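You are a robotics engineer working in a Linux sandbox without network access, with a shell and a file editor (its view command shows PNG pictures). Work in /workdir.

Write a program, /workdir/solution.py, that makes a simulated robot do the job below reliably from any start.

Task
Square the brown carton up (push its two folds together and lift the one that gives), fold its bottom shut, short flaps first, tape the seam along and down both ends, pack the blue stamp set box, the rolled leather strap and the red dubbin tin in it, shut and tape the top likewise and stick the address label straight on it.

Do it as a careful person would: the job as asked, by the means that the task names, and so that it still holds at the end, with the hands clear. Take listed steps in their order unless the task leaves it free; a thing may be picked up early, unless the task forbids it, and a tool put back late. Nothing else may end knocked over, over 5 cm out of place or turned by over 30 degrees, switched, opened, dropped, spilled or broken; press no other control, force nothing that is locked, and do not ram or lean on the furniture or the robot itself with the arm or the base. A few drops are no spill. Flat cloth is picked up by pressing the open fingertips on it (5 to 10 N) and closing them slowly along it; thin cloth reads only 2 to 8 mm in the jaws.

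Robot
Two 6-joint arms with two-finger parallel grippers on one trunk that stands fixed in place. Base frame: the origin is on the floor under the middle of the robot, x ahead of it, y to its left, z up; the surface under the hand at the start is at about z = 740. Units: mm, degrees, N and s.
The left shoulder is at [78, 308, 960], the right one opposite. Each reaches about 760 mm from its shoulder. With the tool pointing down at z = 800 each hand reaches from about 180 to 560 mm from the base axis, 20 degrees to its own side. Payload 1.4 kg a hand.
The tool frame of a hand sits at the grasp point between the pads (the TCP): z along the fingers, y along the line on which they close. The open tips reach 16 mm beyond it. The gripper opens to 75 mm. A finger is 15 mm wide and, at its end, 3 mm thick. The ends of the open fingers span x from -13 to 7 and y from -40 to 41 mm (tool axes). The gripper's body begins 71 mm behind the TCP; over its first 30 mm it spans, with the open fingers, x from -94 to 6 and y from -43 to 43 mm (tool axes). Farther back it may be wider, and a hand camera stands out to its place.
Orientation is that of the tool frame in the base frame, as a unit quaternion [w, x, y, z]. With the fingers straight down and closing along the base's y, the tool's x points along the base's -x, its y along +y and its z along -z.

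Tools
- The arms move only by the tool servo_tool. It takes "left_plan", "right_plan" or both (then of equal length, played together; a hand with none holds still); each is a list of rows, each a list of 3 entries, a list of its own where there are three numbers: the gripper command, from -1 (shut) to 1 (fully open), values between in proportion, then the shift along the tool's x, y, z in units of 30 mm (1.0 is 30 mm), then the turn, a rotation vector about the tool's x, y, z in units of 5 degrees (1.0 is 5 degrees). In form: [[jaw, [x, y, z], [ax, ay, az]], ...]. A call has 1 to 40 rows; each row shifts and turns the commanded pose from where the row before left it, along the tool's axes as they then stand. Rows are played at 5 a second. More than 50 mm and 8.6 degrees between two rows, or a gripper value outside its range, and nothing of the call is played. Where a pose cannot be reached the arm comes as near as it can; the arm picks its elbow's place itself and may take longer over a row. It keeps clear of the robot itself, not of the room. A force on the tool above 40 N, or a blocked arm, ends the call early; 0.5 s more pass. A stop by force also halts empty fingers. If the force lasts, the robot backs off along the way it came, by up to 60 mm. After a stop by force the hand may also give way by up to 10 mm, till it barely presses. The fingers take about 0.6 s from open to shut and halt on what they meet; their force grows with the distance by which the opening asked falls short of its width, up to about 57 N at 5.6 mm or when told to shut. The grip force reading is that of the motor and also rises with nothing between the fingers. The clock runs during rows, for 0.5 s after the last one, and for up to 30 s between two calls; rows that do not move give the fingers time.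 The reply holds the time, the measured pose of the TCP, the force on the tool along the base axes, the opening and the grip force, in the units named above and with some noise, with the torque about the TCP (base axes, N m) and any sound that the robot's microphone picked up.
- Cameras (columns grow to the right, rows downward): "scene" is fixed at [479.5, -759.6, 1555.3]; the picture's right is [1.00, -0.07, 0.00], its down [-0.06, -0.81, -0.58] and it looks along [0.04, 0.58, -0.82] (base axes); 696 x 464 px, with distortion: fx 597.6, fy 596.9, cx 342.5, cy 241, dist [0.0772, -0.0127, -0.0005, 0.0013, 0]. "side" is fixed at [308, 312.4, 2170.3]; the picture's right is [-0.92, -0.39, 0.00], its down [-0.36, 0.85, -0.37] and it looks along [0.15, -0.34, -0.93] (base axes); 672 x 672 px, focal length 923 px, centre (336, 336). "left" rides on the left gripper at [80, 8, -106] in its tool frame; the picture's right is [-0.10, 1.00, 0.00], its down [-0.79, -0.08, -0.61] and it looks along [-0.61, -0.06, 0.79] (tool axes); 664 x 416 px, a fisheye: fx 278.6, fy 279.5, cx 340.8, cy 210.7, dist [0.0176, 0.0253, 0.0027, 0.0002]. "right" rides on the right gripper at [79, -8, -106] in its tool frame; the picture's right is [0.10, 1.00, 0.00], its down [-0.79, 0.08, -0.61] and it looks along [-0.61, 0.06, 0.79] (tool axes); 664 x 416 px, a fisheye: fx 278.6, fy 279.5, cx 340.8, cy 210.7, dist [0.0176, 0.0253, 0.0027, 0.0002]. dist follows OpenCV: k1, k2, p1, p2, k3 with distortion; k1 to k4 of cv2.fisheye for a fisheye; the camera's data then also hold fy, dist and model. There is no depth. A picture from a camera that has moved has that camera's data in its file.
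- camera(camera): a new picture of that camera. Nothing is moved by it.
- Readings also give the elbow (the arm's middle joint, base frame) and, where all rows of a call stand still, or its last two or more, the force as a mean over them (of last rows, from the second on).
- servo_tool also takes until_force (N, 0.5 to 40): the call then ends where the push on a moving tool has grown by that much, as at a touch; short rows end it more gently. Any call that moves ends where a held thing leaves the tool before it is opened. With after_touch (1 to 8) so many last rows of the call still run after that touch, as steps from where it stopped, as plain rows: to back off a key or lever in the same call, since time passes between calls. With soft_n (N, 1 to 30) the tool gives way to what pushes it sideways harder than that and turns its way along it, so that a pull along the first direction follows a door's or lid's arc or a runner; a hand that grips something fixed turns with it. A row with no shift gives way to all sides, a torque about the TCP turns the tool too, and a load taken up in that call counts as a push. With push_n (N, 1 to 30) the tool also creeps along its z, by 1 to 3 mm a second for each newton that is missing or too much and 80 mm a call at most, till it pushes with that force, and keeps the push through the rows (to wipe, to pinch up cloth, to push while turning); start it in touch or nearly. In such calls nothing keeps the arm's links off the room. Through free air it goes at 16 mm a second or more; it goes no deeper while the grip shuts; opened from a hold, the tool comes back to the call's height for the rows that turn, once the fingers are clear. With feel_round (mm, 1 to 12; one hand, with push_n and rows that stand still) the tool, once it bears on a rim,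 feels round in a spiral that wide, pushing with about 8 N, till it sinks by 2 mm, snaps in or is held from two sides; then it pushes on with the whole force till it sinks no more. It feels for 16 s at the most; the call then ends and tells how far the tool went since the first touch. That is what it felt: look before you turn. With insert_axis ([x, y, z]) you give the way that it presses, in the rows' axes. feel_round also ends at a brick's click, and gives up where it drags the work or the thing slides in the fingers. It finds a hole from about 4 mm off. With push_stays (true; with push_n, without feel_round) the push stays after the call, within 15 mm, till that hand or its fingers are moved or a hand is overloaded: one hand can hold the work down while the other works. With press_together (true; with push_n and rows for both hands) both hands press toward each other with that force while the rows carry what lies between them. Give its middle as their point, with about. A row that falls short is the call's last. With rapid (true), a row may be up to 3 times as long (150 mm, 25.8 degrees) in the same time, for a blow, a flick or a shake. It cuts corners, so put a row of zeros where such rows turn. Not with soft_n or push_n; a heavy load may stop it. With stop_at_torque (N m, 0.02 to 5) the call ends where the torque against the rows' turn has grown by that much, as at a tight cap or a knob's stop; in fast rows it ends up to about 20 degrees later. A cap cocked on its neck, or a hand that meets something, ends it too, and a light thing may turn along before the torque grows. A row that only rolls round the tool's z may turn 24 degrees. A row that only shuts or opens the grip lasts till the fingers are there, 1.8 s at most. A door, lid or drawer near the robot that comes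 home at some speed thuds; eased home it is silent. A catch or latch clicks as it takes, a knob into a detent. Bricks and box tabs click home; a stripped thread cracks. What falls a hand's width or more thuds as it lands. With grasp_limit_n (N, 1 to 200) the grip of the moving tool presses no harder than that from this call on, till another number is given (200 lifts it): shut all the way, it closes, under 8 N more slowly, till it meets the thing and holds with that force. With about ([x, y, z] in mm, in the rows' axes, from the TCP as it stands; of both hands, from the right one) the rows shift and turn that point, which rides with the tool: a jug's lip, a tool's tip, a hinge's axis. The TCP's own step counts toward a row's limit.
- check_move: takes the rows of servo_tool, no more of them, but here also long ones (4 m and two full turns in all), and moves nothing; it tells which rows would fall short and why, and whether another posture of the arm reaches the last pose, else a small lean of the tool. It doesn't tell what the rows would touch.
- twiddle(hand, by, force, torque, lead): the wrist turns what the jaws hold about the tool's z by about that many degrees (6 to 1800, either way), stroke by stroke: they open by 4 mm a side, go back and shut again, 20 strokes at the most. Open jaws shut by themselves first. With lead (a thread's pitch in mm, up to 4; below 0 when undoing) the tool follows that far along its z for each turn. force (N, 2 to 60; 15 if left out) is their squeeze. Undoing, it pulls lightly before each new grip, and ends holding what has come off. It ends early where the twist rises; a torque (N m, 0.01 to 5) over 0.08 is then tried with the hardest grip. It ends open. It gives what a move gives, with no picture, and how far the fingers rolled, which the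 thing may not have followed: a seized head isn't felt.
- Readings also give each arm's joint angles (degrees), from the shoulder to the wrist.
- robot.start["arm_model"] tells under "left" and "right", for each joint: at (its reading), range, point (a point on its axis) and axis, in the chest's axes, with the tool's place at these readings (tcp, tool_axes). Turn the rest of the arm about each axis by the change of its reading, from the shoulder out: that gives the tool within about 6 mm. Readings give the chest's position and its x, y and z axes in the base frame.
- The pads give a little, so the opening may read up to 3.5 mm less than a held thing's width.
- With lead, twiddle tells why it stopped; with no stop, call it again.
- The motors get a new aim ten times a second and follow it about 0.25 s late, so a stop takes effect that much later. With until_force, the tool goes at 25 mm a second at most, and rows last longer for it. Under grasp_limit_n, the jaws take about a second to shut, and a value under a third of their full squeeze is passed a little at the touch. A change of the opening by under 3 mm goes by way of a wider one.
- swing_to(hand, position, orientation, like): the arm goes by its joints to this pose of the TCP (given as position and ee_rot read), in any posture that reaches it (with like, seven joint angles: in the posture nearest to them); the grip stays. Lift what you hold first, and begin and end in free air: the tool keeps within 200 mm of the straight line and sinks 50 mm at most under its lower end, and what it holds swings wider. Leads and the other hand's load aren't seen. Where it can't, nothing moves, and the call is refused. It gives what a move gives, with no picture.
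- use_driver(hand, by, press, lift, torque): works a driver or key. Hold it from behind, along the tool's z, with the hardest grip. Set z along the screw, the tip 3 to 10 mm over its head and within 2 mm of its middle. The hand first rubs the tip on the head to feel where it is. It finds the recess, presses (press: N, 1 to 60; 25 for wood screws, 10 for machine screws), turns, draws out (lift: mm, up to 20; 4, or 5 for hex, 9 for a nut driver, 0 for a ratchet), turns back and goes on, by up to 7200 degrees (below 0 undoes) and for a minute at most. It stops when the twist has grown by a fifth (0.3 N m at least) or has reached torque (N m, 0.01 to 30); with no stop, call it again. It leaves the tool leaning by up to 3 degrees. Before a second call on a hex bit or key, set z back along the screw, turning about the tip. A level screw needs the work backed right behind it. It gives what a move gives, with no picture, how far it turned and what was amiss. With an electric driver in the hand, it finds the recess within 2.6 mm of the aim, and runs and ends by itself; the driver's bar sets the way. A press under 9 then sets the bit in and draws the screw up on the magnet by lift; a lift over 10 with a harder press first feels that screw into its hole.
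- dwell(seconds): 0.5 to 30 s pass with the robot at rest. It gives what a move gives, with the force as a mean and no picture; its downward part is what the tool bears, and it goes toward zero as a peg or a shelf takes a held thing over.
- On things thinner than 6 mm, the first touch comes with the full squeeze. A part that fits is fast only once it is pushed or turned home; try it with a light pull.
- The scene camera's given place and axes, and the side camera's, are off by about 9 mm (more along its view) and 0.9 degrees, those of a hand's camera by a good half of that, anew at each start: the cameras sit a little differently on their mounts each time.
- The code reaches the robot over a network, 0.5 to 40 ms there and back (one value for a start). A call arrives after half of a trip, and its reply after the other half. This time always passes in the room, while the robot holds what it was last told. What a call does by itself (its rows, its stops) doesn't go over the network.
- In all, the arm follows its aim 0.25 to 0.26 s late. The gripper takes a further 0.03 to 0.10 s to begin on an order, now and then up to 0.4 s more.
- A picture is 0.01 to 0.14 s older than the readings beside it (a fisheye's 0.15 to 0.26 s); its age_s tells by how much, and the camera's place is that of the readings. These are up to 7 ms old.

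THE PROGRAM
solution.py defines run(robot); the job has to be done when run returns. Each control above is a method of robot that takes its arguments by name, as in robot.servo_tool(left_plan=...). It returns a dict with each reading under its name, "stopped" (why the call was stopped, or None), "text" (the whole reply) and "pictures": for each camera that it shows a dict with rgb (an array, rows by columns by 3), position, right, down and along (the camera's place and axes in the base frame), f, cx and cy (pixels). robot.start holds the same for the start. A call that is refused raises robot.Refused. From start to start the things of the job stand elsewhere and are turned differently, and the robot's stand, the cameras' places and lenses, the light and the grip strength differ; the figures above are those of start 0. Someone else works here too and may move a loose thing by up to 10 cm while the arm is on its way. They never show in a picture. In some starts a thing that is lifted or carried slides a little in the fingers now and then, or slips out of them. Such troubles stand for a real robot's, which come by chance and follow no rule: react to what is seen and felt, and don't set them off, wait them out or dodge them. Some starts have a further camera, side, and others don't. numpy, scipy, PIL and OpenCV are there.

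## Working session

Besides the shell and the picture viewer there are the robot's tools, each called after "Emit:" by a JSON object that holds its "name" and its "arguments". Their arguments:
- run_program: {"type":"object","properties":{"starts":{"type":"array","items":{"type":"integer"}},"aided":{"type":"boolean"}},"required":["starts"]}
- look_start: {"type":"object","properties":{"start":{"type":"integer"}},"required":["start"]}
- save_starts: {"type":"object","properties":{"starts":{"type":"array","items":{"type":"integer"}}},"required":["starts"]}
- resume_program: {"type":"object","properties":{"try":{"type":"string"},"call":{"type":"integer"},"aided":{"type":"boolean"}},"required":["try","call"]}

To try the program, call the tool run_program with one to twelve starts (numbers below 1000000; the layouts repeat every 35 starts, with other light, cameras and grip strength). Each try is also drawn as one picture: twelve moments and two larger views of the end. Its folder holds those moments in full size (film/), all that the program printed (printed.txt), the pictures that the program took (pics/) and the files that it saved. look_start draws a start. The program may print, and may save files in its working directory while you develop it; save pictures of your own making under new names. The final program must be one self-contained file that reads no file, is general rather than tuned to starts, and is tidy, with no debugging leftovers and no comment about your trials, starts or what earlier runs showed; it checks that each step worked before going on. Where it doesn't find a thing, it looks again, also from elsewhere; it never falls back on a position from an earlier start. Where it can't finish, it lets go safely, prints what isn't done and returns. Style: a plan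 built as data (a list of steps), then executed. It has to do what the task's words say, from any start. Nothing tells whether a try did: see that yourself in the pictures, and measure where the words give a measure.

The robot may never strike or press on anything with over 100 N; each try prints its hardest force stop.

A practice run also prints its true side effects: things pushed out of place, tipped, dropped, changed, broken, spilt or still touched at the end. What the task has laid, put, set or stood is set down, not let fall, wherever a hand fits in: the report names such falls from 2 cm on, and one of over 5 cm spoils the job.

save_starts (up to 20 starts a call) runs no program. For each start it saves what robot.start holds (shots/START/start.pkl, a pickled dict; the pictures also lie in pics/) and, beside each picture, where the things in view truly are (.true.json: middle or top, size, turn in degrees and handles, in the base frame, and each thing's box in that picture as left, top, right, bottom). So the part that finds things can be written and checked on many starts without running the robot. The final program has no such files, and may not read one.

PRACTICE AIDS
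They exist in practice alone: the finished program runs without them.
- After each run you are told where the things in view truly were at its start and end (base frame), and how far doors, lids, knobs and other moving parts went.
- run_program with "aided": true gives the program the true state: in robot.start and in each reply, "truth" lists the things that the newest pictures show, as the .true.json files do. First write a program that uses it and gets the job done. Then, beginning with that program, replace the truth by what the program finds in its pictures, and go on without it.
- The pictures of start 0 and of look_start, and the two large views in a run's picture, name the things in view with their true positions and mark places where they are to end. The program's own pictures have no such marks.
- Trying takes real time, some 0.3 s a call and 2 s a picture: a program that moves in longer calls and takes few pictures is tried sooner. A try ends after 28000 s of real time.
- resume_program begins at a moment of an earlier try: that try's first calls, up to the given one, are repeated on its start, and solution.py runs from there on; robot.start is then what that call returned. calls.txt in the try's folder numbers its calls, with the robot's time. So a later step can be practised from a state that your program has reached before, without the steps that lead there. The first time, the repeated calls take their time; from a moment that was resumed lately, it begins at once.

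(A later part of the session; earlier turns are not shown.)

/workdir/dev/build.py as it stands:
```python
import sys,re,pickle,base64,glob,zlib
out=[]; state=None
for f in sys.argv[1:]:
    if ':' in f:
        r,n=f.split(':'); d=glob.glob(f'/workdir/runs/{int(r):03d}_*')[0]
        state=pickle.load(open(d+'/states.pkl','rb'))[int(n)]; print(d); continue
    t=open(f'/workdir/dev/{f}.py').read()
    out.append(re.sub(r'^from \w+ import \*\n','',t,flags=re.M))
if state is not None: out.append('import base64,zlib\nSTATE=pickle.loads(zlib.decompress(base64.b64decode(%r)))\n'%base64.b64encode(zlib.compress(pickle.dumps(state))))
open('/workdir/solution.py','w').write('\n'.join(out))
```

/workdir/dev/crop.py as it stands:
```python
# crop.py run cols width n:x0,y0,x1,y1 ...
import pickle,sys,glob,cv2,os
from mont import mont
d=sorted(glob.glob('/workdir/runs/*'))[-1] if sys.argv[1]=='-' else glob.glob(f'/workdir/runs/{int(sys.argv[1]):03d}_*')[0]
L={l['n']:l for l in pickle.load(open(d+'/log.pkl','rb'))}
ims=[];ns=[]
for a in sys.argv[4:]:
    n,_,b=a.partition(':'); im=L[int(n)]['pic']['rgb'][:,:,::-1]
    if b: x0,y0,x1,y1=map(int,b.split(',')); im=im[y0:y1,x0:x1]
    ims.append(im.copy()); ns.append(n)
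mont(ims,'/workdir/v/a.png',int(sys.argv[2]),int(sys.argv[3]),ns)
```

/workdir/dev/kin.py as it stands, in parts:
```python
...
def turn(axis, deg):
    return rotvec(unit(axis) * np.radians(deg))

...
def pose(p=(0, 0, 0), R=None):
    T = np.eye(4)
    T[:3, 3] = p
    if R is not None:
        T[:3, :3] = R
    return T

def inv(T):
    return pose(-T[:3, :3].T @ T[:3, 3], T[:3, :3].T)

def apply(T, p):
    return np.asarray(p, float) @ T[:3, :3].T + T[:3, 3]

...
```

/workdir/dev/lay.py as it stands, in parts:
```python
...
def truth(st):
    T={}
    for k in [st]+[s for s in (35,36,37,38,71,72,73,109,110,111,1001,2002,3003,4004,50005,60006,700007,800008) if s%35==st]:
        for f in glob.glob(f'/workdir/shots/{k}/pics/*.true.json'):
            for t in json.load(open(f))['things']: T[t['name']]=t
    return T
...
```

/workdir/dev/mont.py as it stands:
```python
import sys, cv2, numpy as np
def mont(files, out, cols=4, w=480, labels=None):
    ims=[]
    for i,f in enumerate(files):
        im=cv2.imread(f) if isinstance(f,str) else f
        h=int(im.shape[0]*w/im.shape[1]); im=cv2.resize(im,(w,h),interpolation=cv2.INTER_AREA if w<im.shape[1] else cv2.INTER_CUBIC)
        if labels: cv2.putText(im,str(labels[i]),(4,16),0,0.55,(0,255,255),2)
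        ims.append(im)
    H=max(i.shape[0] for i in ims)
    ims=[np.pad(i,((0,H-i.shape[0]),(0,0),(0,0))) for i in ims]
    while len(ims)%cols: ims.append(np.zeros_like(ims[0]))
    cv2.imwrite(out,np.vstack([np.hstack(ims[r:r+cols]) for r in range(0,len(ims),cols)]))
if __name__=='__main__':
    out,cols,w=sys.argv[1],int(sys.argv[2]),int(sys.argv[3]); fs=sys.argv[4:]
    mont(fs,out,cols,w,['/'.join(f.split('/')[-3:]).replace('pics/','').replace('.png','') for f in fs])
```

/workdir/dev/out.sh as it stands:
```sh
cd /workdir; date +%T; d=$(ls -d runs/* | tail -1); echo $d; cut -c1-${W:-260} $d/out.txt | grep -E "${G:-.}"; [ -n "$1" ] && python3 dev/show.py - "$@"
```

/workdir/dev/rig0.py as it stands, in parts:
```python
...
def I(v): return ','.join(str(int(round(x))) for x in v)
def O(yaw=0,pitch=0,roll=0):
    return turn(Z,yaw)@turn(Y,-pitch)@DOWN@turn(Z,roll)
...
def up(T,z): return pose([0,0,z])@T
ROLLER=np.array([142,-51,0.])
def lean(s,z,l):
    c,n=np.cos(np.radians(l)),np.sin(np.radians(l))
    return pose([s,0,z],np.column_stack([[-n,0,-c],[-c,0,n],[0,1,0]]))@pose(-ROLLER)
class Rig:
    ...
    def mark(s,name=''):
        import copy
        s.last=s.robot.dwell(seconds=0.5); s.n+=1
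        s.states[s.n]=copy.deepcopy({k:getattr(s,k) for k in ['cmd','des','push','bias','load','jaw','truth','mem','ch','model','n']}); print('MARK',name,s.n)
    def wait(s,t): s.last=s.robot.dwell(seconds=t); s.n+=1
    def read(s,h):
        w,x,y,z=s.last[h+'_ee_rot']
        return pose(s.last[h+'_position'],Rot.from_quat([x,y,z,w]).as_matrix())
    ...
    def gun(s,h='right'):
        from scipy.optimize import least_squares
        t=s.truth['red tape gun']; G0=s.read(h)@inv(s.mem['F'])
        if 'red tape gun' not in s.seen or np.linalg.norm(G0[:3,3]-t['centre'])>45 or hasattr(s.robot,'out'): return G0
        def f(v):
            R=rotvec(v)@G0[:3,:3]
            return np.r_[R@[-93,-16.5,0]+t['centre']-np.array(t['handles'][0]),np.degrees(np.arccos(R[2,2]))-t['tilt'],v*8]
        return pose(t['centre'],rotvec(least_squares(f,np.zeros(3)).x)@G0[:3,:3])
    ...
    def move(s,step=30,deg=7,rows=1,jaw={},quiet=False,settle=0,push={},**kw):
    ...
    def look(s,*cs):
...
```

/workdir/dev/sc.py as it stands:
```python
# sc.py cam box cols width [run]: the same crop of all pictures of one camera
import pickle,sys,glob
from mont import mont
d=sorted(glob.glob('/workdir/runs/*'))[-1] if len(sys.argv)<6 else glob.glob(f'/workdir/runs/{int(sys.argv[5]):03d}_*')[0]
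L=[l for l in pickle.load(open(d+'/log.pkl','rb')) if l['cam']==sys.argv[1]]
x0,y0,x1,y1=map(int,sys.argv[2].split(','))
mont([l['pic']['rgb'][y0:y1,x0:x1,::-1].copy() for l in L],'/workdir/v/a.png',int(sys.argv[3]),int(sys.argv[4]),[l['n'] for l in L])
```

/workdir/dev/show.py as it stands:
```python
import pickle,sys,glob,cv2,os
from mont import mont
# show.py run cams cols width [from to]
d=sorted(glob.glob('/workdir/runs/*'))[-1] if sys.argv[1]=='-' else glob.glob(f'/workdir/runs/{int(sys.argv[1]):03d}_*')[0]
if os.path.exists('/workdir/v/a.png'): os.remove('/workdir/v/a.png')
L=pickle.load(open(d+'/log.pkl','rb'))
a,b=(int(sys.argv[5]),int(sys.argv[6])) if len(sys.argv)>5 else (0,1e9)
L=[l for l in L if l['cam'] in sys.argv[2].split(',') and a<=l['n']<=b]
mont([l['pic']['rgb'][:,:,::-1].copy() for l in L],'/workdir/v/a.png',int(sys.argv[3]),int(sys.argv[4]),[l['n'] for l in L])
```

View /workdir/v/a.png

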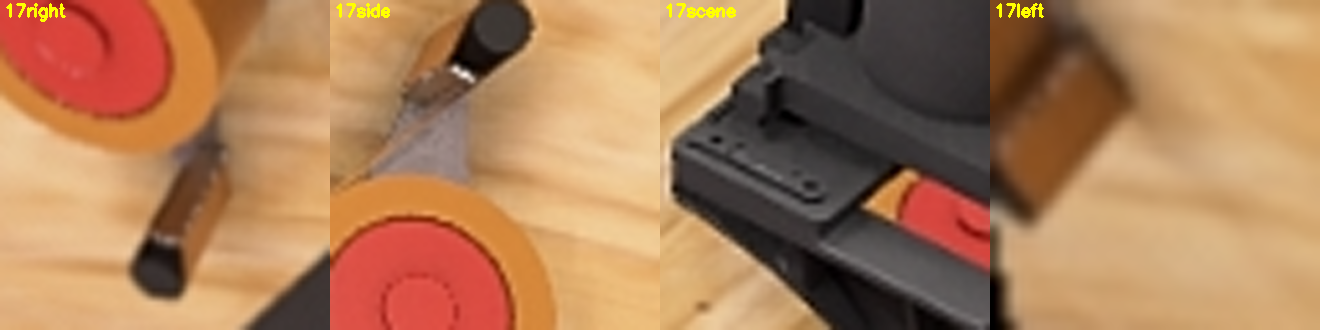

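View /workdir/v/b.png

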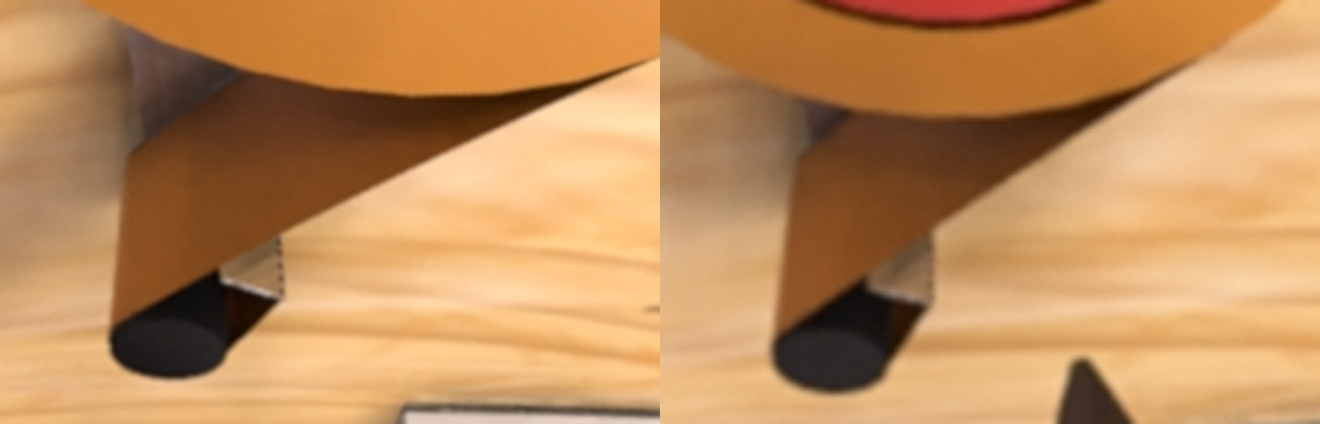

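```bash
cd /workdir && cat dev/e5.py dev/e7.py; for r in 013 015 016 025; do echo == $r; (cat runs/${r}_start1/out.txt 2>/dev/null || cat runs/${r}_start1/printed.txt) | cut -c1-170 | head -32; done
```

```text
from rig0 import *
def exp(g):
    F=pose([-45,-15,0],DOWN@turn(Z,180))
    G=pose([330,-150,830],turn(Z,100))
    g.move(right=up(g.cmd['right'],30)); g.move(right=G@F,settle=1)
    h=apply(G,ROLLER)
    g.move(left=pose(h+[70,15,30],O(0,0))); g.look('left')
    g.move(left=pose(h+[40,60,10],O(-50,25))); g.look('left')
    g.move(left=pose(h+[40,120,50],O(-50,25)))
    W=pose([450,-290,754],turn(Z,96)); R=lambda s,z,l:W@lean(s,z+12,l)@F
    g.move(right=up(G@F,120))
    g.move(right=R(60,80,30))
    g.move(right=R(0,20,10),settle=2)
    g.move(left=tip([425,-40,770],O(-40,35)),jaw={'left':0.5},settle=1)
    g.move(left=tip([425,-40,740],O(-40,35)),step=5)
    g.look('left','side','scene'); g.mark('ready')
    for z in (5,0,-5,-10):
        g.move(right=R(0,z,10),step=4)
    g.look('left')
    for s in (15,30,50,70,90):
        g.move(right=R(s,-10,10),step=4)
    g.look('left','side','scene'); g.mark('laid')
from rig0 import *
def exp(g):
    F=pose([-45,-15,0],turn(Y,-1.5)@DOWN@turn(Z,180))
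    R=lambda s,z,l:W@lean(s,z+12,l)@F
    P=lambda n,t=0:{'right':np.r_[W[:3,:3]@[t,0,-n],apply(inv(F),ROLLER)]}
    g.move(left=up(g.des['left'],50),quiet=True); g.move(left=pose([400,350,950],O(0,30)),quiet=True)
    for p,l,d in (([555,-270,752],35,50),([555,-170,752],0,-50),([540,-440,740],20,50),([435,-70,751],0,50)):
        W=pose(p,turn(Z,96))
        g.move(right=R(0,40,l),quiet=True)
        g.move(right=R(0,8,l),step=8,settle=2)
        g.move(right=R(0,0,l),step=4,push=P(8))
        g.look('scene')
        g.move(right=R(d,0,l),step=4)
        g.move(right=R(d*1.5,50,l),step=8,push=P(0))
        g.look('scene'); g.mark()
== 013
46 r 414,-491,852 e 3,-5,-8 -2,0,0 F 0,0,-6 w 22
48 r settled 354,-194,828 4,1
49 l 431,9,862 e 6,-4,2 -1,-1,-1 F -3,1,0 w 75
  LOOK 51 ton 424,-41,742 y-84 t0 babf=0 baw=178 fbf=0 ftf=0 lbf=0 ltf=0 lw=2 rbf=0 rw=2 gun 329,-155,827 y100 t3
52 l 390,63,839 e -5,4,-1 1,2,2 F 2,-2,0 w 75
  LOOK 54 
55 l 400,119,881 e 4,0,1 0,-1,1 F 3,-1,0 w 75
56 r 362,-195,946 e 9,-3,-4 -1,-1,-1 F 0,1,-4 w 22
57 r 434,-170,1004 e -3,-2,-22 0,5,-1 F 0,0,-3 w 22
60 r settled 451,-290,980 5,2
62 l settled 418,-33,782 1,1
63 l 423,-39,764 e 6,-6,12 -2,-1,1 F -3,5,13 w 56
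  LOOK 67 ton 430,-49,742 y-85 t0 batf=0 gun 447,-314,942 y-77 t91
MARK ready 68
69 r 449,-289,950 e -2,4,-11 1,3,1 F 2,-1,-3 w 22
70 r 450,-289,949 e 0,4,-7 1,2,1 F -1,-1,2 w 22
71 r 452,-289,949 e 2,4,-3 1,1,1 F 0,-1,2 w 22
72 r 453,-289,949 e 3,4,2 1,0,0 F -1,0,3 w 22
  LOOK 74 ton 431,-49,742 y-85 t0 gun 449,-315,913 y-77 t91
75 r 451,-275,949 e 2,3,3 0,-1,0 F 1,0,-2 w 22
76 r 449,-261,949 e 2,2,3 1,-1,0 F -1,-1,-1 w 22
77 r 447,-243,949 e 2,0,3 1,0,0 F 0,0,1 w 22
78 r 444,-223,949 e 1,0,3 1,0,0 F -1,-1,-1 w 22
79 r 442,-202,949 e 1,1,2 1,-1,0 F -1,-1,2 w 22
  LOOK 83 gun 438,-229,913 y-77 t91
MARK laid 84
== 015
85 r 550,-203,1015 e 4,1,28 2,-4,-1 F -2,0,-3 w 22
86 r 562,-308,992 e 5,-2,19 -1,-3,-1 F -3,0,-2 w 22
87 r 562,-306,974 e 6,0,21 -1,-3,-1 F 0,0,-2 w 22
88 r 553,-307,939 e -4,-1,-14 0,1,-1 F -2,0,14 w 22
89 r 552,-292,940 e -3,-6,-13 -2,1,-1 F 1,-2,11 w 22
90 r 550,-271,940 e -3,-5,-13 -2,0,-1 F 2,-1,12 w 22
  LOOK 91 ton 432,-50,744 y-85 t1 babf=0 batf=0 baw=178 fbf=0 ftf=0 lbf=0 ltf=0 lw=2 rtf=0 gun 550,-292,907 y-25 t95
MARK  92
93 r 556,-297,934 e 0,-3,-4 -2,0,-2 F 0,0,4 w 22
94 r 559,-325,917 e 1,-4,-3 -1,0,-1 F -1,0,4 w 22
95 r 562,-350,897 e 1,-4,-2 -1,0,-2 F 0,0,5 w 22
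  LOOK 98 ton 432,-50,742 y-85 t0 gun 560,-339,855 y86 t94
99 r 559,-328,895 e 1,-1,-3 0,0,0 F 0,-2,4 w 22
100 r 556,-307,894 e -1,0,-4 0,0,0 F 1,-1,3 w 22
101 r 555,-287,894 e 0,0,-4 0,0,0 F 0,-2,2 w 22
  LOOK 102 rw=2 gun 552,-276,853 y87 t94
MARK  103
104 r 555,-244,1002 e 4,4,23 1,-4,0 F -1,0,-6 w 22
  LOOK 107 gun 555,-246,956 y74 t98
MARK  108
== 016
114 r 547,-193,946 e 0,0,1 0,0,0 F 0,0,-3 w 22
115 r 542,-192,925 e -5,0,-13 -1,3,0 F 0,0,4 w 22
  LOOK 116 ton 432,-50,746 y-85 t2 babf=0 batf=0 baw=178 ftf=0 ltf=0 rbf=0 rtf=0 rw=2 gun 540,-234,905 y-84 t90
117 r 539,-143,925 e -2,0,-13 -2,2,0 F -1,-2,3 w 22
118 r 544,-115,991 e 5,3,3 1,-1,0 F 0,0,-6 w 22
  LOOK 119 ton 432,-50,742 y-85 t0 lw=2 gun 543,-156,965 y-79 t93
MARK  120
124 r 559,-206,959 e 0,0,0 0,0,0 F 0,0,-3 w 22
125 r 558,-206,945 e -1,0,-6 0,1,0 F -1,0,6 w 22
  LOOK 126 ton 432,-50,746 y-85 t2 gun 555,-222,906 y-3 t92
127 r 563,-254,943 e -1,1,-8 1,1,0 F 1,2,3 w 22
128 r 571,-280,1005 e 5,0,4 0,-1,-1 F 0,0,-6 w 22
  LOOK 129 ton 432,-50,742 y-85 t0 gun 569,-296,961 y-2 t94
MARK  130
134 r 537,-409,948 e 0,1,0 0,0,0 F 1,0,-2 w 22
135 r 533,-407,933 e -4,3,-7 0,1,0 F -1,1,5 w 22
  LOOK 136 gun 532,-438,902 y-80 t92
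137 r 531,-360,932 e -1,1,-8 -1,2,0 F 3,-2,1 w 22
138 r 529,-334,993 e 0,1,3 0,-1,1 F 0,0,-6 w 22
  LOOK 139 gun 529,-367,960 y-74 t94
MARK  140
144 r 439,-105,960 e 0,1,2 0,0,0 F 1,1,-5 w 22
145 r 436,-107,946 e -3,-2,-4 -1,1,0 F 0,-1,5 w 22
  LOOK 146 fbf=0 lbf=0 gun 433,-127,907 y-23 t92
147 r 434,-58,945 e 1,-2,-5 -1,1,0 F 0,-2,4 w 22
148 r 434,-30,1001 e 3,1,1 1,-1,0 F 0,0,-6 w 22
  LOOK 149 gun 432,-48,958 y7 t93
MARK  150
== 025
  LOOK 229 ton 349,-48,876 y-93 t90 babf=86 batf=1 baw=92 fbf=90 ftf=0 lbf=99 lw=87 rbf=97 rw=87 gun 415,-306,1001 y88 t89
   roller -29,-7,-45 axis 1,-1 lean -20
  LOOK 233 gun 413,-310,989 y91 t88
   roller -22,-1,-47 axis 0,0 lean -26
236 r 423,-293,1030 e 0,6,3 1,-1,1 F 0,-4,-5 w 22
  LOOK 237 gun 413,-296,991 y90 t89
   roller -3,2,-45 axis -1,-1 lean -26
238 r 422,-292,1070 e -1,7,3 1,-1,1 F 0,-5,-7 w 22
  LOOK 239 gun 412,-295,1030 y90 t89
   roller -3,2,-5 axis -1,-1 lean -26
240 r 423,-316,1122 e 1,0,5 0,-2,0 F 0,1,-5 w 22
  LOOK 242 gun 417,-236,1140 y111 t89
   roller 1,-5,67 axis -1,-1 lean -2
MARK  243
Traceback
    g.move(right=R(-25,-50,l),settle=2,**Q); see(True)
    s.move(**{h:s.des[h] for h in goals},quiet=True)
    if e>1.5 or (qc<r[:,0]).any() or (qc>r[:,1]).any(): raise RuntimeError(f'{h} out of reach {T[:3,3]} {qc} {e}')
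RuntimeError: right out of reach [ 419.2 -371.2  952.8] [-28.8   9.7 164.9 -90.6  60.3  57.7] 0
```

```bash
cd /workdir && sed -i "s/or hasattr(s.robot,'out')/or type(s.robot).__name__=='Fake'/" dev/rig0.py && cat > dev/e17.py <<'E'
from rig0 import *
def exp(g):
    Q=dict(quiet=True); B=g.mem['B']
    W=B@pose([0,-124,0],turn(Z,90)); R=lambda s,z,l:W@lean(s,z,l)@g.mem['F']
    P=lambda a,b:{'right':np.r_[W[:3,:3]@[a,0,b],apply(inv(g.mem['F']),ROLLER)]}
    def see(fix=False,*c):
        g.look('scene',*c); G=g.gun(); D=inv(W)@G
        print('   roller',I(apply(D,ROLLER)),'axis',I(D[[0,2],2]*57),'lean',round(np.degrees(np.arctan2(-D[0,0],-D[2,0]))))
        if fix: g.mem['F']=inv(G)@g.read('right')
    see(True); l=-25
    g.move(right=R(-25,-55,l),settle=2,**Q); see(True)
    g.move(right=R(-18,-55,l),settle=1,**Q)
    g.move(right=R(-12,-55,l),step=4,push=P(8,0)); g.wait(1.5); see()
    g.move(right=R(-12,-10,l),step=4); see()
    g.move(right=R(-12,0,l),step=4,push=P(4,0),**Q)
    g.move(right=R(-9,9,-15),step=3,push=P(3,-2),**Q)
    g.move(right=R(0,12,-5),step=3,push=P(1,-4),**Q)
    g.move(right=R(15,12,0),step=3,push=P(0,-8)); see()
    g.move(right=R(70,12,0),step=4); see(False,'left')
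    g.move(right=R(80,60,0),step=6,push=P(0,0)); see(False,'left','side'); g.mark()
E
python3 dev/build.py kin cam rig0 e17 24:228 && python3 dev/dry.py 1
```

```text
/workdir/runs/024_start1
dry ok
```

Emit:
{"name": "resume_program", "arguments": {"try": "024_start1", "call": 228, "aided": true}}

```text
start 1: the program ran to its end; ended at 437 s after 27 calls; force stops 0; side effects: prize carton back bottom is still touched; prize carton front bottom is still touched; prize tape gun is still touched; picture: runs/027_start1/film.png
truly, at the start (base frame, mm): brown carton middle [424.0, -41.0, 742.0], turned -84.0 degrees; blue stamp set box middle [429.0, 225.0, 762.0], turned -90.0 degrees; brown carton inside top [380.0, -46.0, 828.0], turned -84.0 degrees; rolled leather strap middle [341.0, 268.0, 760.0], turned -90.0 degrees; red dubbin tin middle [341.0, 182.0, 764.0], turned -90.0 degrees; address label middle [537.0, 193.0, 815.0], turned -89.0 degrees; brown carton left bottom flap middle [331.0, -15.0, 749.0], turned to 0.0 degrees (shut 90.0, open 0.0); brown carton front bottom flap middle [331.0, -51.0, 742.0], turned to 0.0 degrees (shut 90.0, open 0.0); brown carton back bottom flap middle [348.0, -220.0, 752.0], turned to 0.0 degrees (shut 90.0, open 0.0); brown carton left wall middle [421.0, -7.0, 749.0], turned to 2.0 degrees (shut 90.0, open 0.0); brown carton right bottom flap middle [355.0, -254.0, 745.0], turned to -0.0 degrees (shut 90.0, open 0.0); brown carton back wall middle [441.0, -211.0, 752.0], turned to 178.0 degrees (shut 90.0, open 0.0); brown carton right wall middle [445.0, -246.0, 745.0], turned to 2.0 degrees (shut 90.0, open 0.0); brown carton left top flap middle [510.0, 2.0, 749.0], turned to 0.0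 degrees (shut 90.0, open 0.0); brown carton front top flap middle [518.0, -32.0, 742.0], turned to 0.0 degrees (shut 90.0, open 0.0); brown carton back top flap middle [535.0, -201.0, 752.0], turned to 0.0 degrees (shut 90.0, open 0.0)
truly, at the end (base frame, mm): brown carton middle [349.0, -49.0, 876.0], turned -93.0 degrees; blue stamp set box middle [429.0, 225.0, 762.0], turned -90.0 degrees; brown carton inside top [435.0, -53.0, 921.0], turned -93.0 degrees; rolled leather strap middle [341.0, 268.0, 760.0], turned -90.0 degrees; red dubbin tin middle [341.0, 182.0, 764.0], turned -90.0 degrees; address label middle [537.0, 193.0, 815.0], turned -89.0 degrees; brown carton left bottom flap middle [438.0, 24.0, 916.0], turned to 99.9 degrees (shut 90.0, open 0.0); red tape gun middle [429.0, -148.0, 1137.0], turned 9.0 degrees; brown carton front bottom flap middle [392.0, -51.0, 927.0], turned to 90.6 degrees (shut 90.0, open 0.0); brown carton back bottom flap middle [479.0, -60.0, 930.0], turned to 86.5 degrees (shut 90.0, open 0.0); brown carton left wall middle [441.0, 66.0, 876.0], turned to 88.2 degrees (shut 90.0, open 0.0); brown carton back wall middle [522.0, -62.0, 876.0], turned to 91.8 degrees (shut 90.0, open 0.0); brown carton right bottom flap middle [433.0, -134.0, 918.0], turned to 97.4 degrees (shut 90.0, open 0.0); brown carton left top flap middle [441.0, 66.0, 786.0], turned to -0.0 degrees (shut 90.0, open 0.0); brown carton front top flap middle [349.0, -49.0, 783.0], turned to 0.1 degrees (shut 90.0, open 0.0); brown carton back top flap middle [521.0, -62.0, 783.0], turned to 1.1 degrees (shut 90.0, open 0.0)
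truly, parts that move: brown carton left bottom flap turns from 90 (shut) to 0 (open) degrees: 0 at the start, 0 to 99.9 on the way, 99.9 at the end; brown carton front bottom flap turns from 90 (shut) to 0 (open) degrees: 0 at the start, 0 to 90.6 on the way, 90.6 at the end; brown carton back bottom flap turns from 90 (shut) to 0 (open) degrees: 0 at the start, 0 to 86.5 on the way, 86.5 at the end; brown carton left wall turns from 90 (shut) to 0 (open) degrees: 2 at the start, 2 to 88.2 on the way, 88.2 at the end; brown carton right bottom flap turns from 90 (shut) to 0 (open) degrees: -0 at the start, -0 to 97.4 on the way, 97.4 at the end; brown carton back wall turns from 90 (shut) to 0 (open) degrees: 178 at the start, 91.8 to 178 on the way, 91.8 at the end; brown carton right wall turns from 90 (shut) to 0 (open) degrees: 2 at the start, 2 to 88 on the way, 88 at the end; brown carton left top flap turns from 90 (shut) to 0 (open) degrees: 0 at the start, 0 to 0 on the way, -0 at the end
```

```bash
cd /workdir && sh dev/out.sh; python3 dev/sc.py scene 200,60,520,400 4 320
```

```text
17:52:54
runs/027_start1
  LOOK 229 ton 349,-48,876 y-93 t90 babf=86 batf=1 baw=92 fbf=90 ftf=0 lbf=99 ltf=0 lw=87 rbf=97 gun 415,-306,1001 y88 t89
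   roller -34,6,-45 axis 2,1 lean -19
  LOOK 233 gun 425,-307,989 y84 t92
   roller -22,-4,-46 axis -1,-2 lean -25
236 r 431,-294,1020 e -1,3,0 1,0,1 F -2,-6,-4 w 22
  LOOK 238 rw=88 gun 423,-297,981 y87 t90
   roller -12,-2,-54 axis 1,0 lean -25
  !! [('heard', 'rip, rip')]
239 r 430,-292,1063 e -2,5,-1 0,0,1 F -2,-4,-6 w 22
  LOOK 240 gun 421,-296,1023 y88 t90
   roller -14,3,-15 axis -1,0 lean -24
  !! [('heard', 'rip')]
  !! [('heard', 'snap')]
244 r 428,-204,1080 e -8,-5,-38 -5,8,0 F -2,-2,-5 w 22
  LOOK 245 fbf=90 gun 413,-225,1048 y-146 t82
   roller -10,34,-26 axis 0,8 lean 6
246 r 429,-167,1072 e -11,-23,-46 -16,10,-3 F -1,-8,-5 w 22
  LOOK 249 gun 411,-197,1045 y-125 t81
   roller -12,40,-33 axis 5,9 lean 17
250 r 440,-131,1172 e -1,3,6 0,-1,0 F -2,-2,-5 w 22
  LOOK 254 ton 349,-49,876 y-93 t90 gun 429,-148,1137 y7 t91
   roller 81,-1,66 axis 1,-1 lean 0
MARK  255
```

View /workdir/v/a.png

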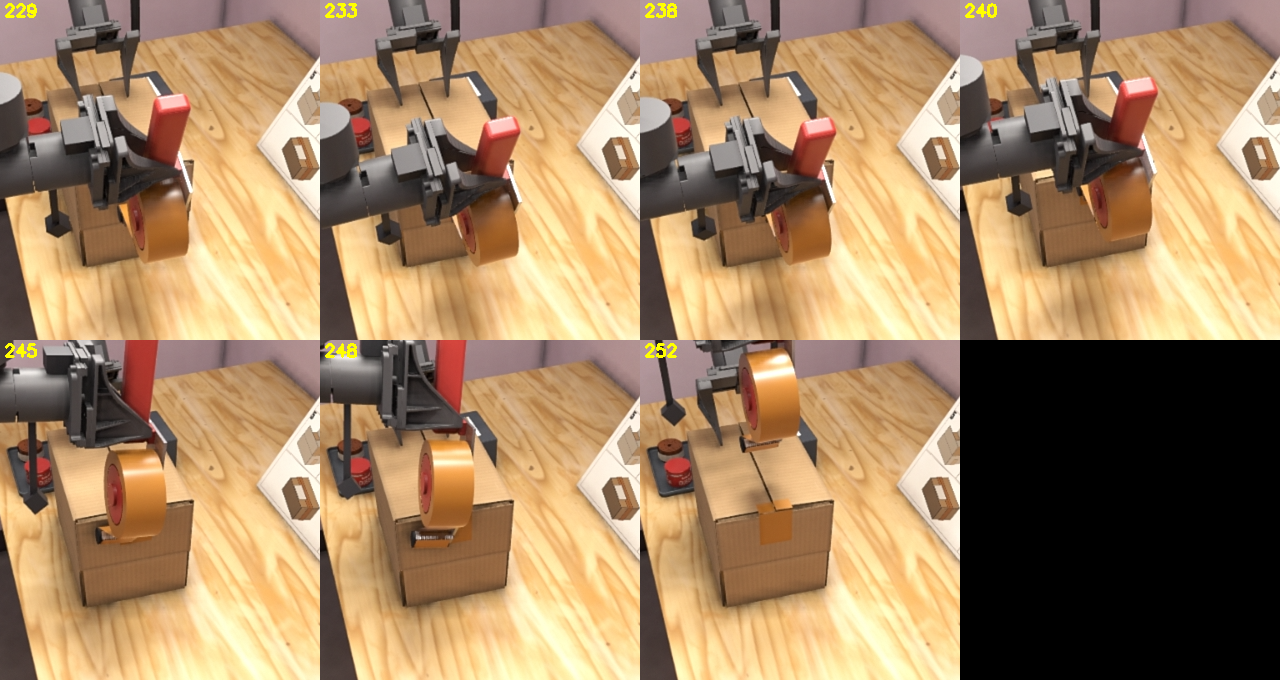

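```bash
cd /workdir
cat > dev/e18.py <<'E'
from rig0 import *
def exp(g):
    Q=dict(quiet=True); B=g.mem['B']
    W=B@pose([0,-124,0],turn(Z,90)); R=lambda s,z,l:W@lean(s,z,l)@g.mem['F']
    P=lambda a,b:{'right':np.r_[W[:3,:3]@[a,0,b],apply(inv(g.mem['F']),ROLLER)]}
    def see(fix=False,*c):
        g.look('scene',*c); G=g.gun(); D=inv(W)@G
        print('   roller',I(apply(D,ROLLER)),'axis',I(D[[0,2],2]*57),'lean',round(np.degrees(np.arctan2(-D[0,0],-D[2,0]))))
        if fix: g.mem['F']=inv(G)@g.read('right')
    see(True); l=-25
    g.move(right=R(-25,-55,l),settle=2,**Q); see(True)
    g.move(right=R(-18,-55,l),settle=1,**Q); g.mark('before')
    g.move(right=R(-12,-55,l),step=4,push=P(6,0))
    g.move(right=R(-12,-10,l),step=4,push=P(6,2)); see()
    g.move(right=R(-12,0,l),step=4,push=P(1,3),**Q)
    g.move(right=R(-10,26,l),step=4,push=P(0,3)); see(); g.mark('above')
    g.move(right=R(20,22,0),step=4,push=P(3,0)); see()
    g.move(right=R(35,12,5),step=3,push=P(3,-6)); see()
    g.move(right=R(100,12,5),step=4); see(); g.mark('third')
    g.move(left=up(g.des['left'],30),push={'left':0*Z},step=6,**Q); see()
    g.move(left=pose([350,400,1000],O(0,40)),**Q)
    g.move(right=R(225,12,30),step=6); see(); g.mark('end')
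    g.move(right=R(250,12,40),step=4,push=P(3,-2),**Q)
    g.move(right=R(266,0,50),step=4,push=P(1,-3)); see()
    g.move(right=R(260,-12,50),step=4,push=P(-2,-3),**Q)
    g.move(right=R(260,-55,50),step=4); see(); g.mark('down')
    for l in (40,30,20,10):
        g.move(right=R(262+(40-l)*.4,-55,l),step=4,deg=3); see()
    g.move(right=R(300,-40,10),step=4,push=P(0,0)); g.move(right=R(300,60,10),step=8); see(False,'side'); g.mark()
E
python3 dev/build.py kin cam rig0 e18 24:228 && python3 dev/dry.py 1
```

```text
/workdir/runs/024_start1
OK 255 
   roller 260,-5,10 axis -3,-1 lean 23
MARK end 256
Traceback
    g.move(right=R(266,0,50),step=4,push=P(1,-3)); see()
    if e>1.5 or (qc<r[:,0]).any() or (qc>r[:,1]).any(): raise RuntimeError(f'{h} out of reach {T[:3,3]} {qc} {e}')
RuntimeError: right out of reach [ 448.7  192.  1079.1] [ 67.3  71.7  13.6   7.5 160.8 -41.1] 2.011771925105472
```

```bash
cd /workdir && python3 - <<'E'
s=open('dev/e18.py').read()
s=s.replace("    see(True); l=-25\n","""    S=pose([-20,-130,0])
    g.move(left=S@g.des['left'],right=pose([0,-20,30])@S@R(-25,-50,-10),step=8,push={'left':[0,-3,-9]}); g.move(push={'left':[0,0,-12]},**Q); g.look('side','scene')
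    c=g.truth['brown carton']; B=pose([*c['centre'][:2],929],turn(Z,c['yaw']+90))@pose([87,-2,0]); g.mem['B']=B; W=B@pose([0,-124,0],turn(Z,90))
    see(True); l=-15
""")
open('dev/e18.py','w').write(s)
E
python3 dev/build.py kin cam rig0 e18 24:228 && python3 dev/dry.py 1
```

```text
/workdir/runs/024_start1
OK 259 
   roller 260,-5,10 axis -3,-1 lean 23
MARK end 260
Traceback
    g.move(right=R(266,0,50),step=4,push=P(1,-3)); see()
    if e>1.5 or (qc<r[:,0]).any() or (qc>r[:,1]).any(): raise RuntimeError(f'{h} out of reach {T[:3,3]} {qc} {e}')
RuntimeError: right out of reach [ 448.7  192.  1079.1] [ 67.3  71.7  13.6   7.5 160.8 -41.1] 2.0117719251053927
```

Emit:
{"name": "resume_program", "arguments": {"try": "024_start1", "call": 228, "aided": true}}

```text
start 1: the program ran to its end; ended at 479 s after 52 calls; force stops 0; side effects: prize tape gun is still touched; picture: runs/028_start1/film.png
truly, at the start (base frame, mm): brown carton middle [424.0, -41.0, 742.0], turned -84.0 degrees; blue stamp set box middle [429.0, 225.0, 762.0], turned -90.0 degrees; brown carton inside top [380.0, -46.0, 828.0], turned -84.0 degrees; rolled leather strap middle [341.0, 268.0, 760.0], turned -90.0 degrees; red dubbin tin middle [341.0, 182.0, 764.0], turned -90.0 degrees; address label middle [537.0, 193.0, 815.0], turned -89.0 degrees; brown carton left bottom flap middle [331.0, -15.0, 749.0], turned to 0.0 degrees (shut 90.0, open 0.0); brown carton front bottom flap middle [331.0, -51.0, 742.0], turned to 0.0 degrees (shut 90.0, open 0.0); brown carton back bottom flap middle [348.0, -220.0, 752.0], turned to 0.0 degrees (shut 90.0, open 0.0); brown carton left wall middle [421.0, -7.0, 749.0], turned to 2.0 degrees (shut 90.0, open 0.0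); brown carton right bottom flap middle [355.0, -254.0, 745.0], turned to -0.0 degrees (shut 90.0, open 0.0); brown carton back wall middle [441.0, -211.0, 752.0], turned to 178.0 degrees (shut 90.0, open 0.0); brown carton right wall middle [445.0, -246.0, 745.0], turned to 2.0 degrees (shut 90.0, open 0.0); brown carton left top flap middle [510.0, 2.0, 749.0], turned to 0.0 degrees (shut 90.0, open 0.0); brown carton front top flap middle [518.0, -32.0, 742.0], turned to 0.0 degrees (shut 90.0, open 0.0); brown carton back top flap middle [535.0, -201.0, 752.0], turned to 0.0 degrees (shut 90.0, open 0.0)
truly, at the end (base frame, mm): brown carton middle [332.0, -175.0, 876.0], turned -95.0 degrees; blue stamp set box middle [429.0, 225.0, 762.0], turned -90.0 degrees; brown carton inside top [419.0, -182.0, 921.0], turned -95.0 degrees; rolled leather strap middle [341.0, 268.0, 760.0], turned -90.0 degrees; red dubbin tin middle [341.0, 182.0, 764.0], turned -90.0 degrees; address label middle [537.0, 193.0, 815.0], turned -89.0 degrees; red tape gun middle [436.0, 20.0, 1137.0], turned -94.0 degrees; brown carton left bottom flap middle [426.0, -103.0, 917.0], turned to 97.6 degrees (shut 90.0, open 0.0); brown carton left wall middle [429.0, -61.0, 876.0], turned to 90.1 degrees (shut 90.0, open 0.0); prize tray middle [383.0, 225.0, 746.0], turned -90.0 degrees; brown carton back bottom flap middle [462.0, -186.0, 927.0], turned to 90.6 degrees (shut 90.0, open 0.0); brown carton front bottom flap middle [375.0, -178.0, 927.0], turned to 90.6 degrees (shut 90.0, open 0.0); label feeder middle [563.0, 194.0, 777.0], turned -89.0 degrees; brown carton back wall middle [505.0, -189.0, 876.0], turned to 89.9 degrees (shut 90.0, open 0.0); brown carton right bottom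 flap middle [412.0, -261.0, 918.0], turned to 96.8 degrees (shut 90.0, open 0.0); brown carton left top flap middle [429.0, -61.0, 787.0], turned to -0.0 degrees (shut 90.0, open 0.0)
truly, parts that move: brown carton left bottom flap turns from 90 (shut) to 0 (open) degrees: 0 at the start, 0 to 99.9 on the way, 97.6 at the end; brown carton front bottom flap turns from 90 (shut) to 0 (open) degrees: 0 at the start, 0 to 90.7 on the way, 90.6 at the end; brown carton back bottom flap turns from 90 (shut) to 0 (open) degrees: 0 at the start, 0 to 90.7 on the way, 90.6 at the end; brown carton left wall turns from 90 (shut) to 0 (open) degrees: 2 at the start, 2 to 90.1 on the way, 90.1 at the end; brown carton right bottom flap turns from 90 (shut) to 0 (open) degrees: -0 at the start, -0 to 97.5 on the way, 96.8 at the end; brown carton back wall turns from 90 (shut) to 0 (open) degrees: 178 at the start, 89.9 to 178 on the way, 89.9 at the end; brown carton right wall turns from 90 (shut) to 0 (open) degrees: 2 at the start, 2 to 90.1 on the way, 90.1 at the end; brown carton left top flap turns from 90 (shut) to 0 (open) degrees: 0 at the start, 0 to 0 on the way, -0 at the end
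```

```bash
cd /workdir && sh dev/out.sh; python3 dev/sc.py scene 200,100,520,460 6 220
```

```text
17:56:46
runs/028_start1
229 l 419,-131,944 e 0,-9,6 -3,-1,-1 F -1,2,8 w 75
229 r 406,-421,1081 e 2,-1,1 0,-1,-1 F -1,2,-5 w 22
  LOOK 232 ton 338,-125,876 y-94 t90 babf=82 batf=0 baw=90 fbf=90 ftf=0 lbf=99 lw=89 rbf=97 rw=89 gun 396,-431,1043 y92 t89
  LOOK 233 
   roller -102,11,-18 axis 0,1 lean -9
  LOOK 237 gun 408,-370,1004 y79 t91
   roller -27,-6,-49 axis 2,-1 lean -15
MARK before 240
241 r 420,-344,1036 e 1,4,-1 1,0,2 F 1,-6,-3 w 22
  !! [('heard', 'rip, rip')]
242 r 421,-339,1095 e 2,8,13 2,-3,2 F 0,-3,-6 w 22
  LOOK 243 lbf=98 gun 414,-348,1055 y78 t93
   roller -1,-6,5 axis -3,-3 lean -17
245 r 421,-342,1137 e 2,4,19 1,-5,1 F 0,0,-5 w 22
  LOOK 246 gun 415,-350,1097 y71 t95
   roller -5,-13,45 axis -2,-5 lean -16
MARK above 247
248 r 426,-258,1137 e 2,13,8 4,-2,3 F -1,0,-6 w 22
  LOOK 249 gun 418,-274,1100 y66 t92
   roller 43,-5,32 axis -3,-2 lean -4
  !! [('heard', 'rip')]
250 r 426,-229,1116 e 0,11,-5 4,1,3 F 0,0,1 w 22
  LOOK 251 babf=90 rbf=97 gun 416,-248,1082 y-127 t89
   roller 56,5,10 axis -3,1 lean 2
  !! [('heard', 'rip, rip')]
252 r 431,-170,1116 e 0,5,-4 2,0,1 F -3,-4,0 w 22
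  LOOK 253 gun 420,-191,1083 y-107 t89
   roller 110,5,10 axis -2,1 lean 3
MARK third 254
  LOOK 256 gun 421,-189,1083 y-105 t89
   roller 112,5,10 axis -4,1 lean 3
  !! [('heard', 'rip, rip, rip, rip, rip')]
258 r 446,41,1109 e 1,15,-3 7,-1,3 F -1,-3,-5 w 22
  LOOK 259 ltf=0 rbf=97 gun 435,10,1082 y-92 t90
   roller 257,-1,2 axis -2,0 lean 24
MARK end 260
262 r 453,129,1071 e 1,7,2 6,-1,1 F -2,-5,-4 w 22
  LOOK 263 gun 440,90,1056 y-94 t90
   roller 285,0,-10 axis 0,0 lean 44
265 r 452,112,1010 e 0,-4,-4 0,0,-1 F -1,0,-3 w 22
  LOOK 266 ton 338,-130,876 y-94 t90 gun 435,75,1000 y-96 t89
   roller 256,9,-59 axis 2,1 lean 50
MARK down 267
268 r 449,88,1024 e 0,-4,-8 -2,1,-2 F 2,3,-5 w 22
  LOOK 269 ton 337,-135,876 y-94 t90 gun 433,52,1007 y-97 t89
   roller 252,9,-62 axis 2,1 lean 42
270 r 448,63,1037 e 1,-4,-7 -3,1,-1 F 2,3,-5 w 22
  LOOK 271 ton 336,-142,876 y-94 t90 gun 433,30,1015 y-98 t88
   roller 252,9,-61 axis 1,2 lean 33
272 r 445,34,1042 e -1,-6,-10 -4,2,-1 F 1,3,-4 w 22
  LOOK 273 ton 335,-156,876 y-94 t90 gun 430,5,1015 y-100 t88
   roller 249,10,-64 axis 1,2 lean 25
274 r 442,6,1042 e -2,-7,-12 -5,2,-1 F 1,3,-4 w 22
  LOOK 275 ton 332,-175,876 y-95 t90 gun 428,-19,1012 y-102 t88
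   roller 248,10,-67 axis 2,2 lean 16
  !! [('heard', 'snap')]
276 r 446,41,1074 e 1,1,4 1,-1,0 F -2,-3,-5 w 22
277 r 448,43,1172 e 2,3,2 1,-1,0 F 0,0,-4 w 22
  LOOK 279 gun 436,21,1137 y-93 t90
   roller 305,0,60 axis 0,0 lean 10
MARK  280
```

View /workdir/v/a.png

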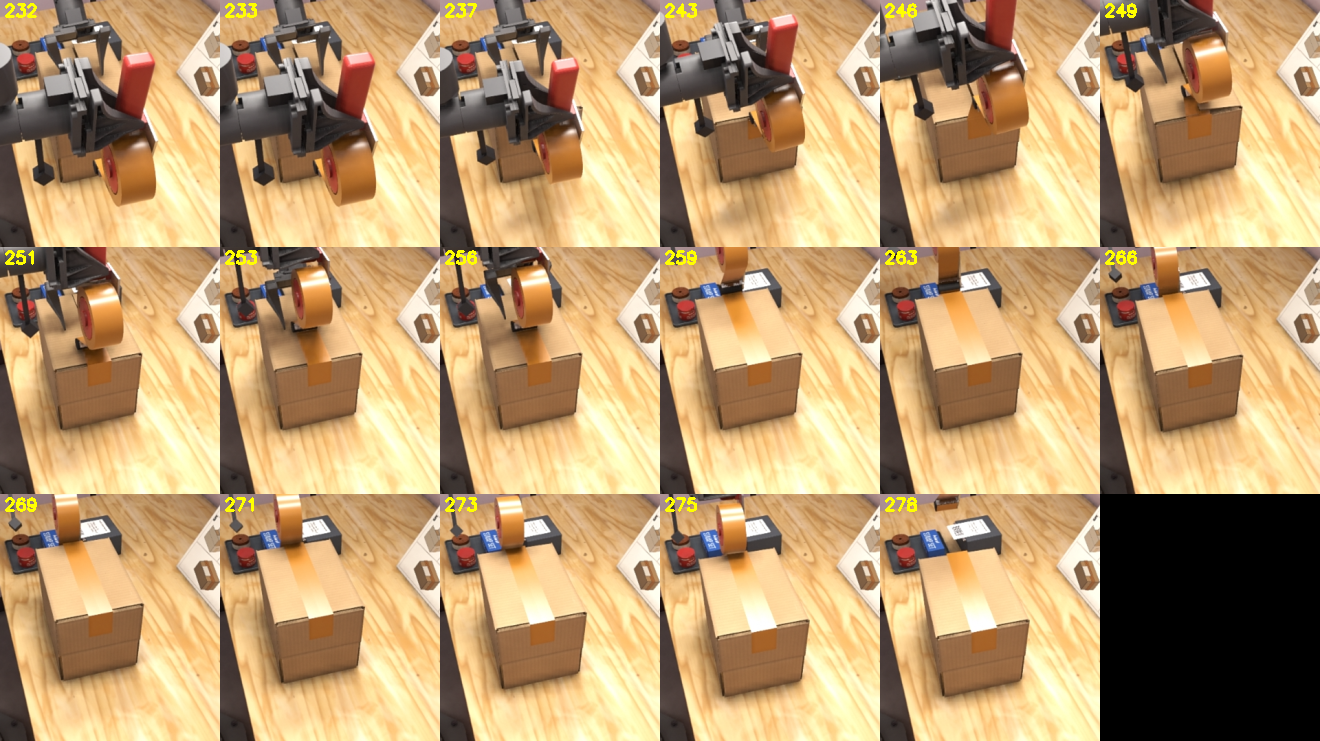

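```bash
cd /workdir && python3 dev/crop.py - 3 440 249:260,170,440,370 278:240,130,440,400 279:250,230,480,480; grep -n "" runs/028_start1/calls.txt | sed -n '241,243p' | cut -c1-300
```

```text
241:241 419.2 s servo_tool
242:242 422.2 s servo_tool
243:243 422.2 s camera
```

View /workdir/v/a.png

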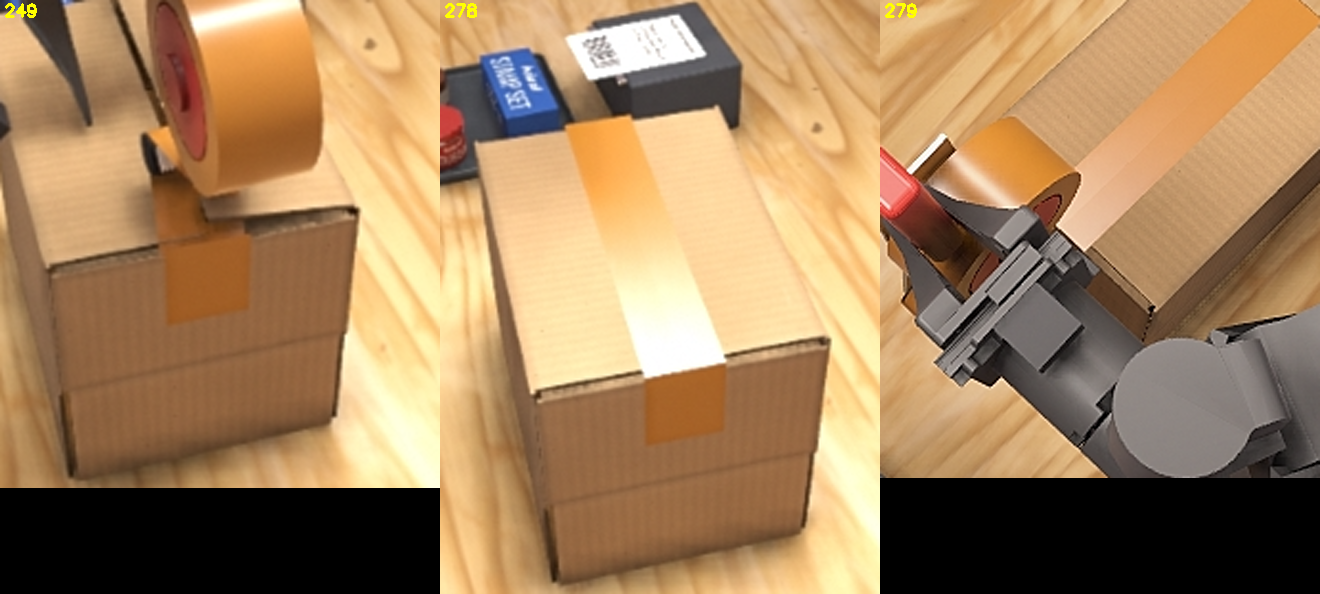

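```bash
cd /workdir
cat dev/lay.py; python3 dev/lay.py | head -40
```

```text
import json,glob,pickle
def truth(st):
    T={}
    for k in [st]+[s for s in (35,36,37,38,71,72,73,109,110,111,1001,2002,3003,4004,50005,60006,700007,800008) if s%35==st]:
        for f in glob.glob(f'/workdir/shots/{k}/pics/*.true.json'):
            for t in json.load(open(f))['things']: T[t['name']]=t
    return T
if __name__=='__main__':
  for s in range(35):
    T=truth(s); o=[]
    for k in ['brown carton','prize tray','label feeder','red tape gun']:
        t=T.get(k); o.append('%4d %4d %4d'%(*t['centre'][:2],t['yaw']+(90 if 'gun' not in k else 0)) if t else '      -       ')
    print('%2d'%s,' |'.join(o))
 0  484 -195    4 | 419   76    4 |      -        |      -       
 1  424  -41    6 | 383  225    0 | 563  194    1 |      -       
 2  387 -133   20 | 323  127    1 | 514   94    6 |      -       
 3  524 -115    5 | 483  175    0 |      -        |      -       
 4  477 -133  -12 | 414  109    5 |      -        |      -       
 5  424  -45    0 | 366  208    2 | 593  226  -27 |      -       
 6  437 -105   -5 | 375  126    0 |      -        |      -       
 7  481 -113   20 | 413  178    2 |      -        |      -       
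 8  476  -83    1 | 426  154   -1 |      -        |      -       
 9  419 -134    5 | 374  111    0 |      -        |      -       
10  481  -21  -18 | 433  225    0 | 630  218    7 |      -       
11  438 -179   -7 | 381   69   -2 |      -        |      -       
12  434 -118  -16 | 370  172   -3 | 580  135  -38 |      -       
13  475 -114    8 | 420  122   -6 |      -        |      -       
14  385 -134   -2 | 330  106    1 | 558   85    1 |      -       
15  485 -168  -12 |      -        |      -        |      -       
16  518 -211    4 | 482   69   -1 |      -        |      -       
17  433 -236    1 | 365   10    6 |      -        | 489 -616   23
18  378 -141    0 |      -        |      -        |      -       
19  527 -202  -17 | 468   67    7 |      -        |      -       
20  478 -173   10 | 433   75    0 |      -        |      -       
21  530 -219  -11 | 475   55   -3 |      -        |      -       
22  421 -222  -12 |      -        |      -        |      -       
23  529  -81   -7 | 473  155    7 |      -        |      -       
24  469 -106   -5 | 433  125    0 |      -        |      -       
25  522  -31   -2 | 468  204   -3 |      -        |      -       
26  469  -97   -5 | 419  166   -4 | 626  158  -11 |      -       
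27  431 -134    2 |      -        |      -        |      -       
28  420 -227   11 | 369   17    5 | 585   -6  -16 |      -       
29       -        | 460   69   -2 |      -        |      -       
30  428 -244  -15 | 368   11    1 | 606   12   -8 |      -       
31  375 -132    5 | 309  100   -1 |      -        |      -       
32  382 -183   -3 | 331   52   -1 | 530   69   -8 |      -       
33  476 -141    6 | 426  118    4 | 631  128    8 |      -       
34  437 -187    5 | 363   61   -3 | 592   71  -36 |      -       
```

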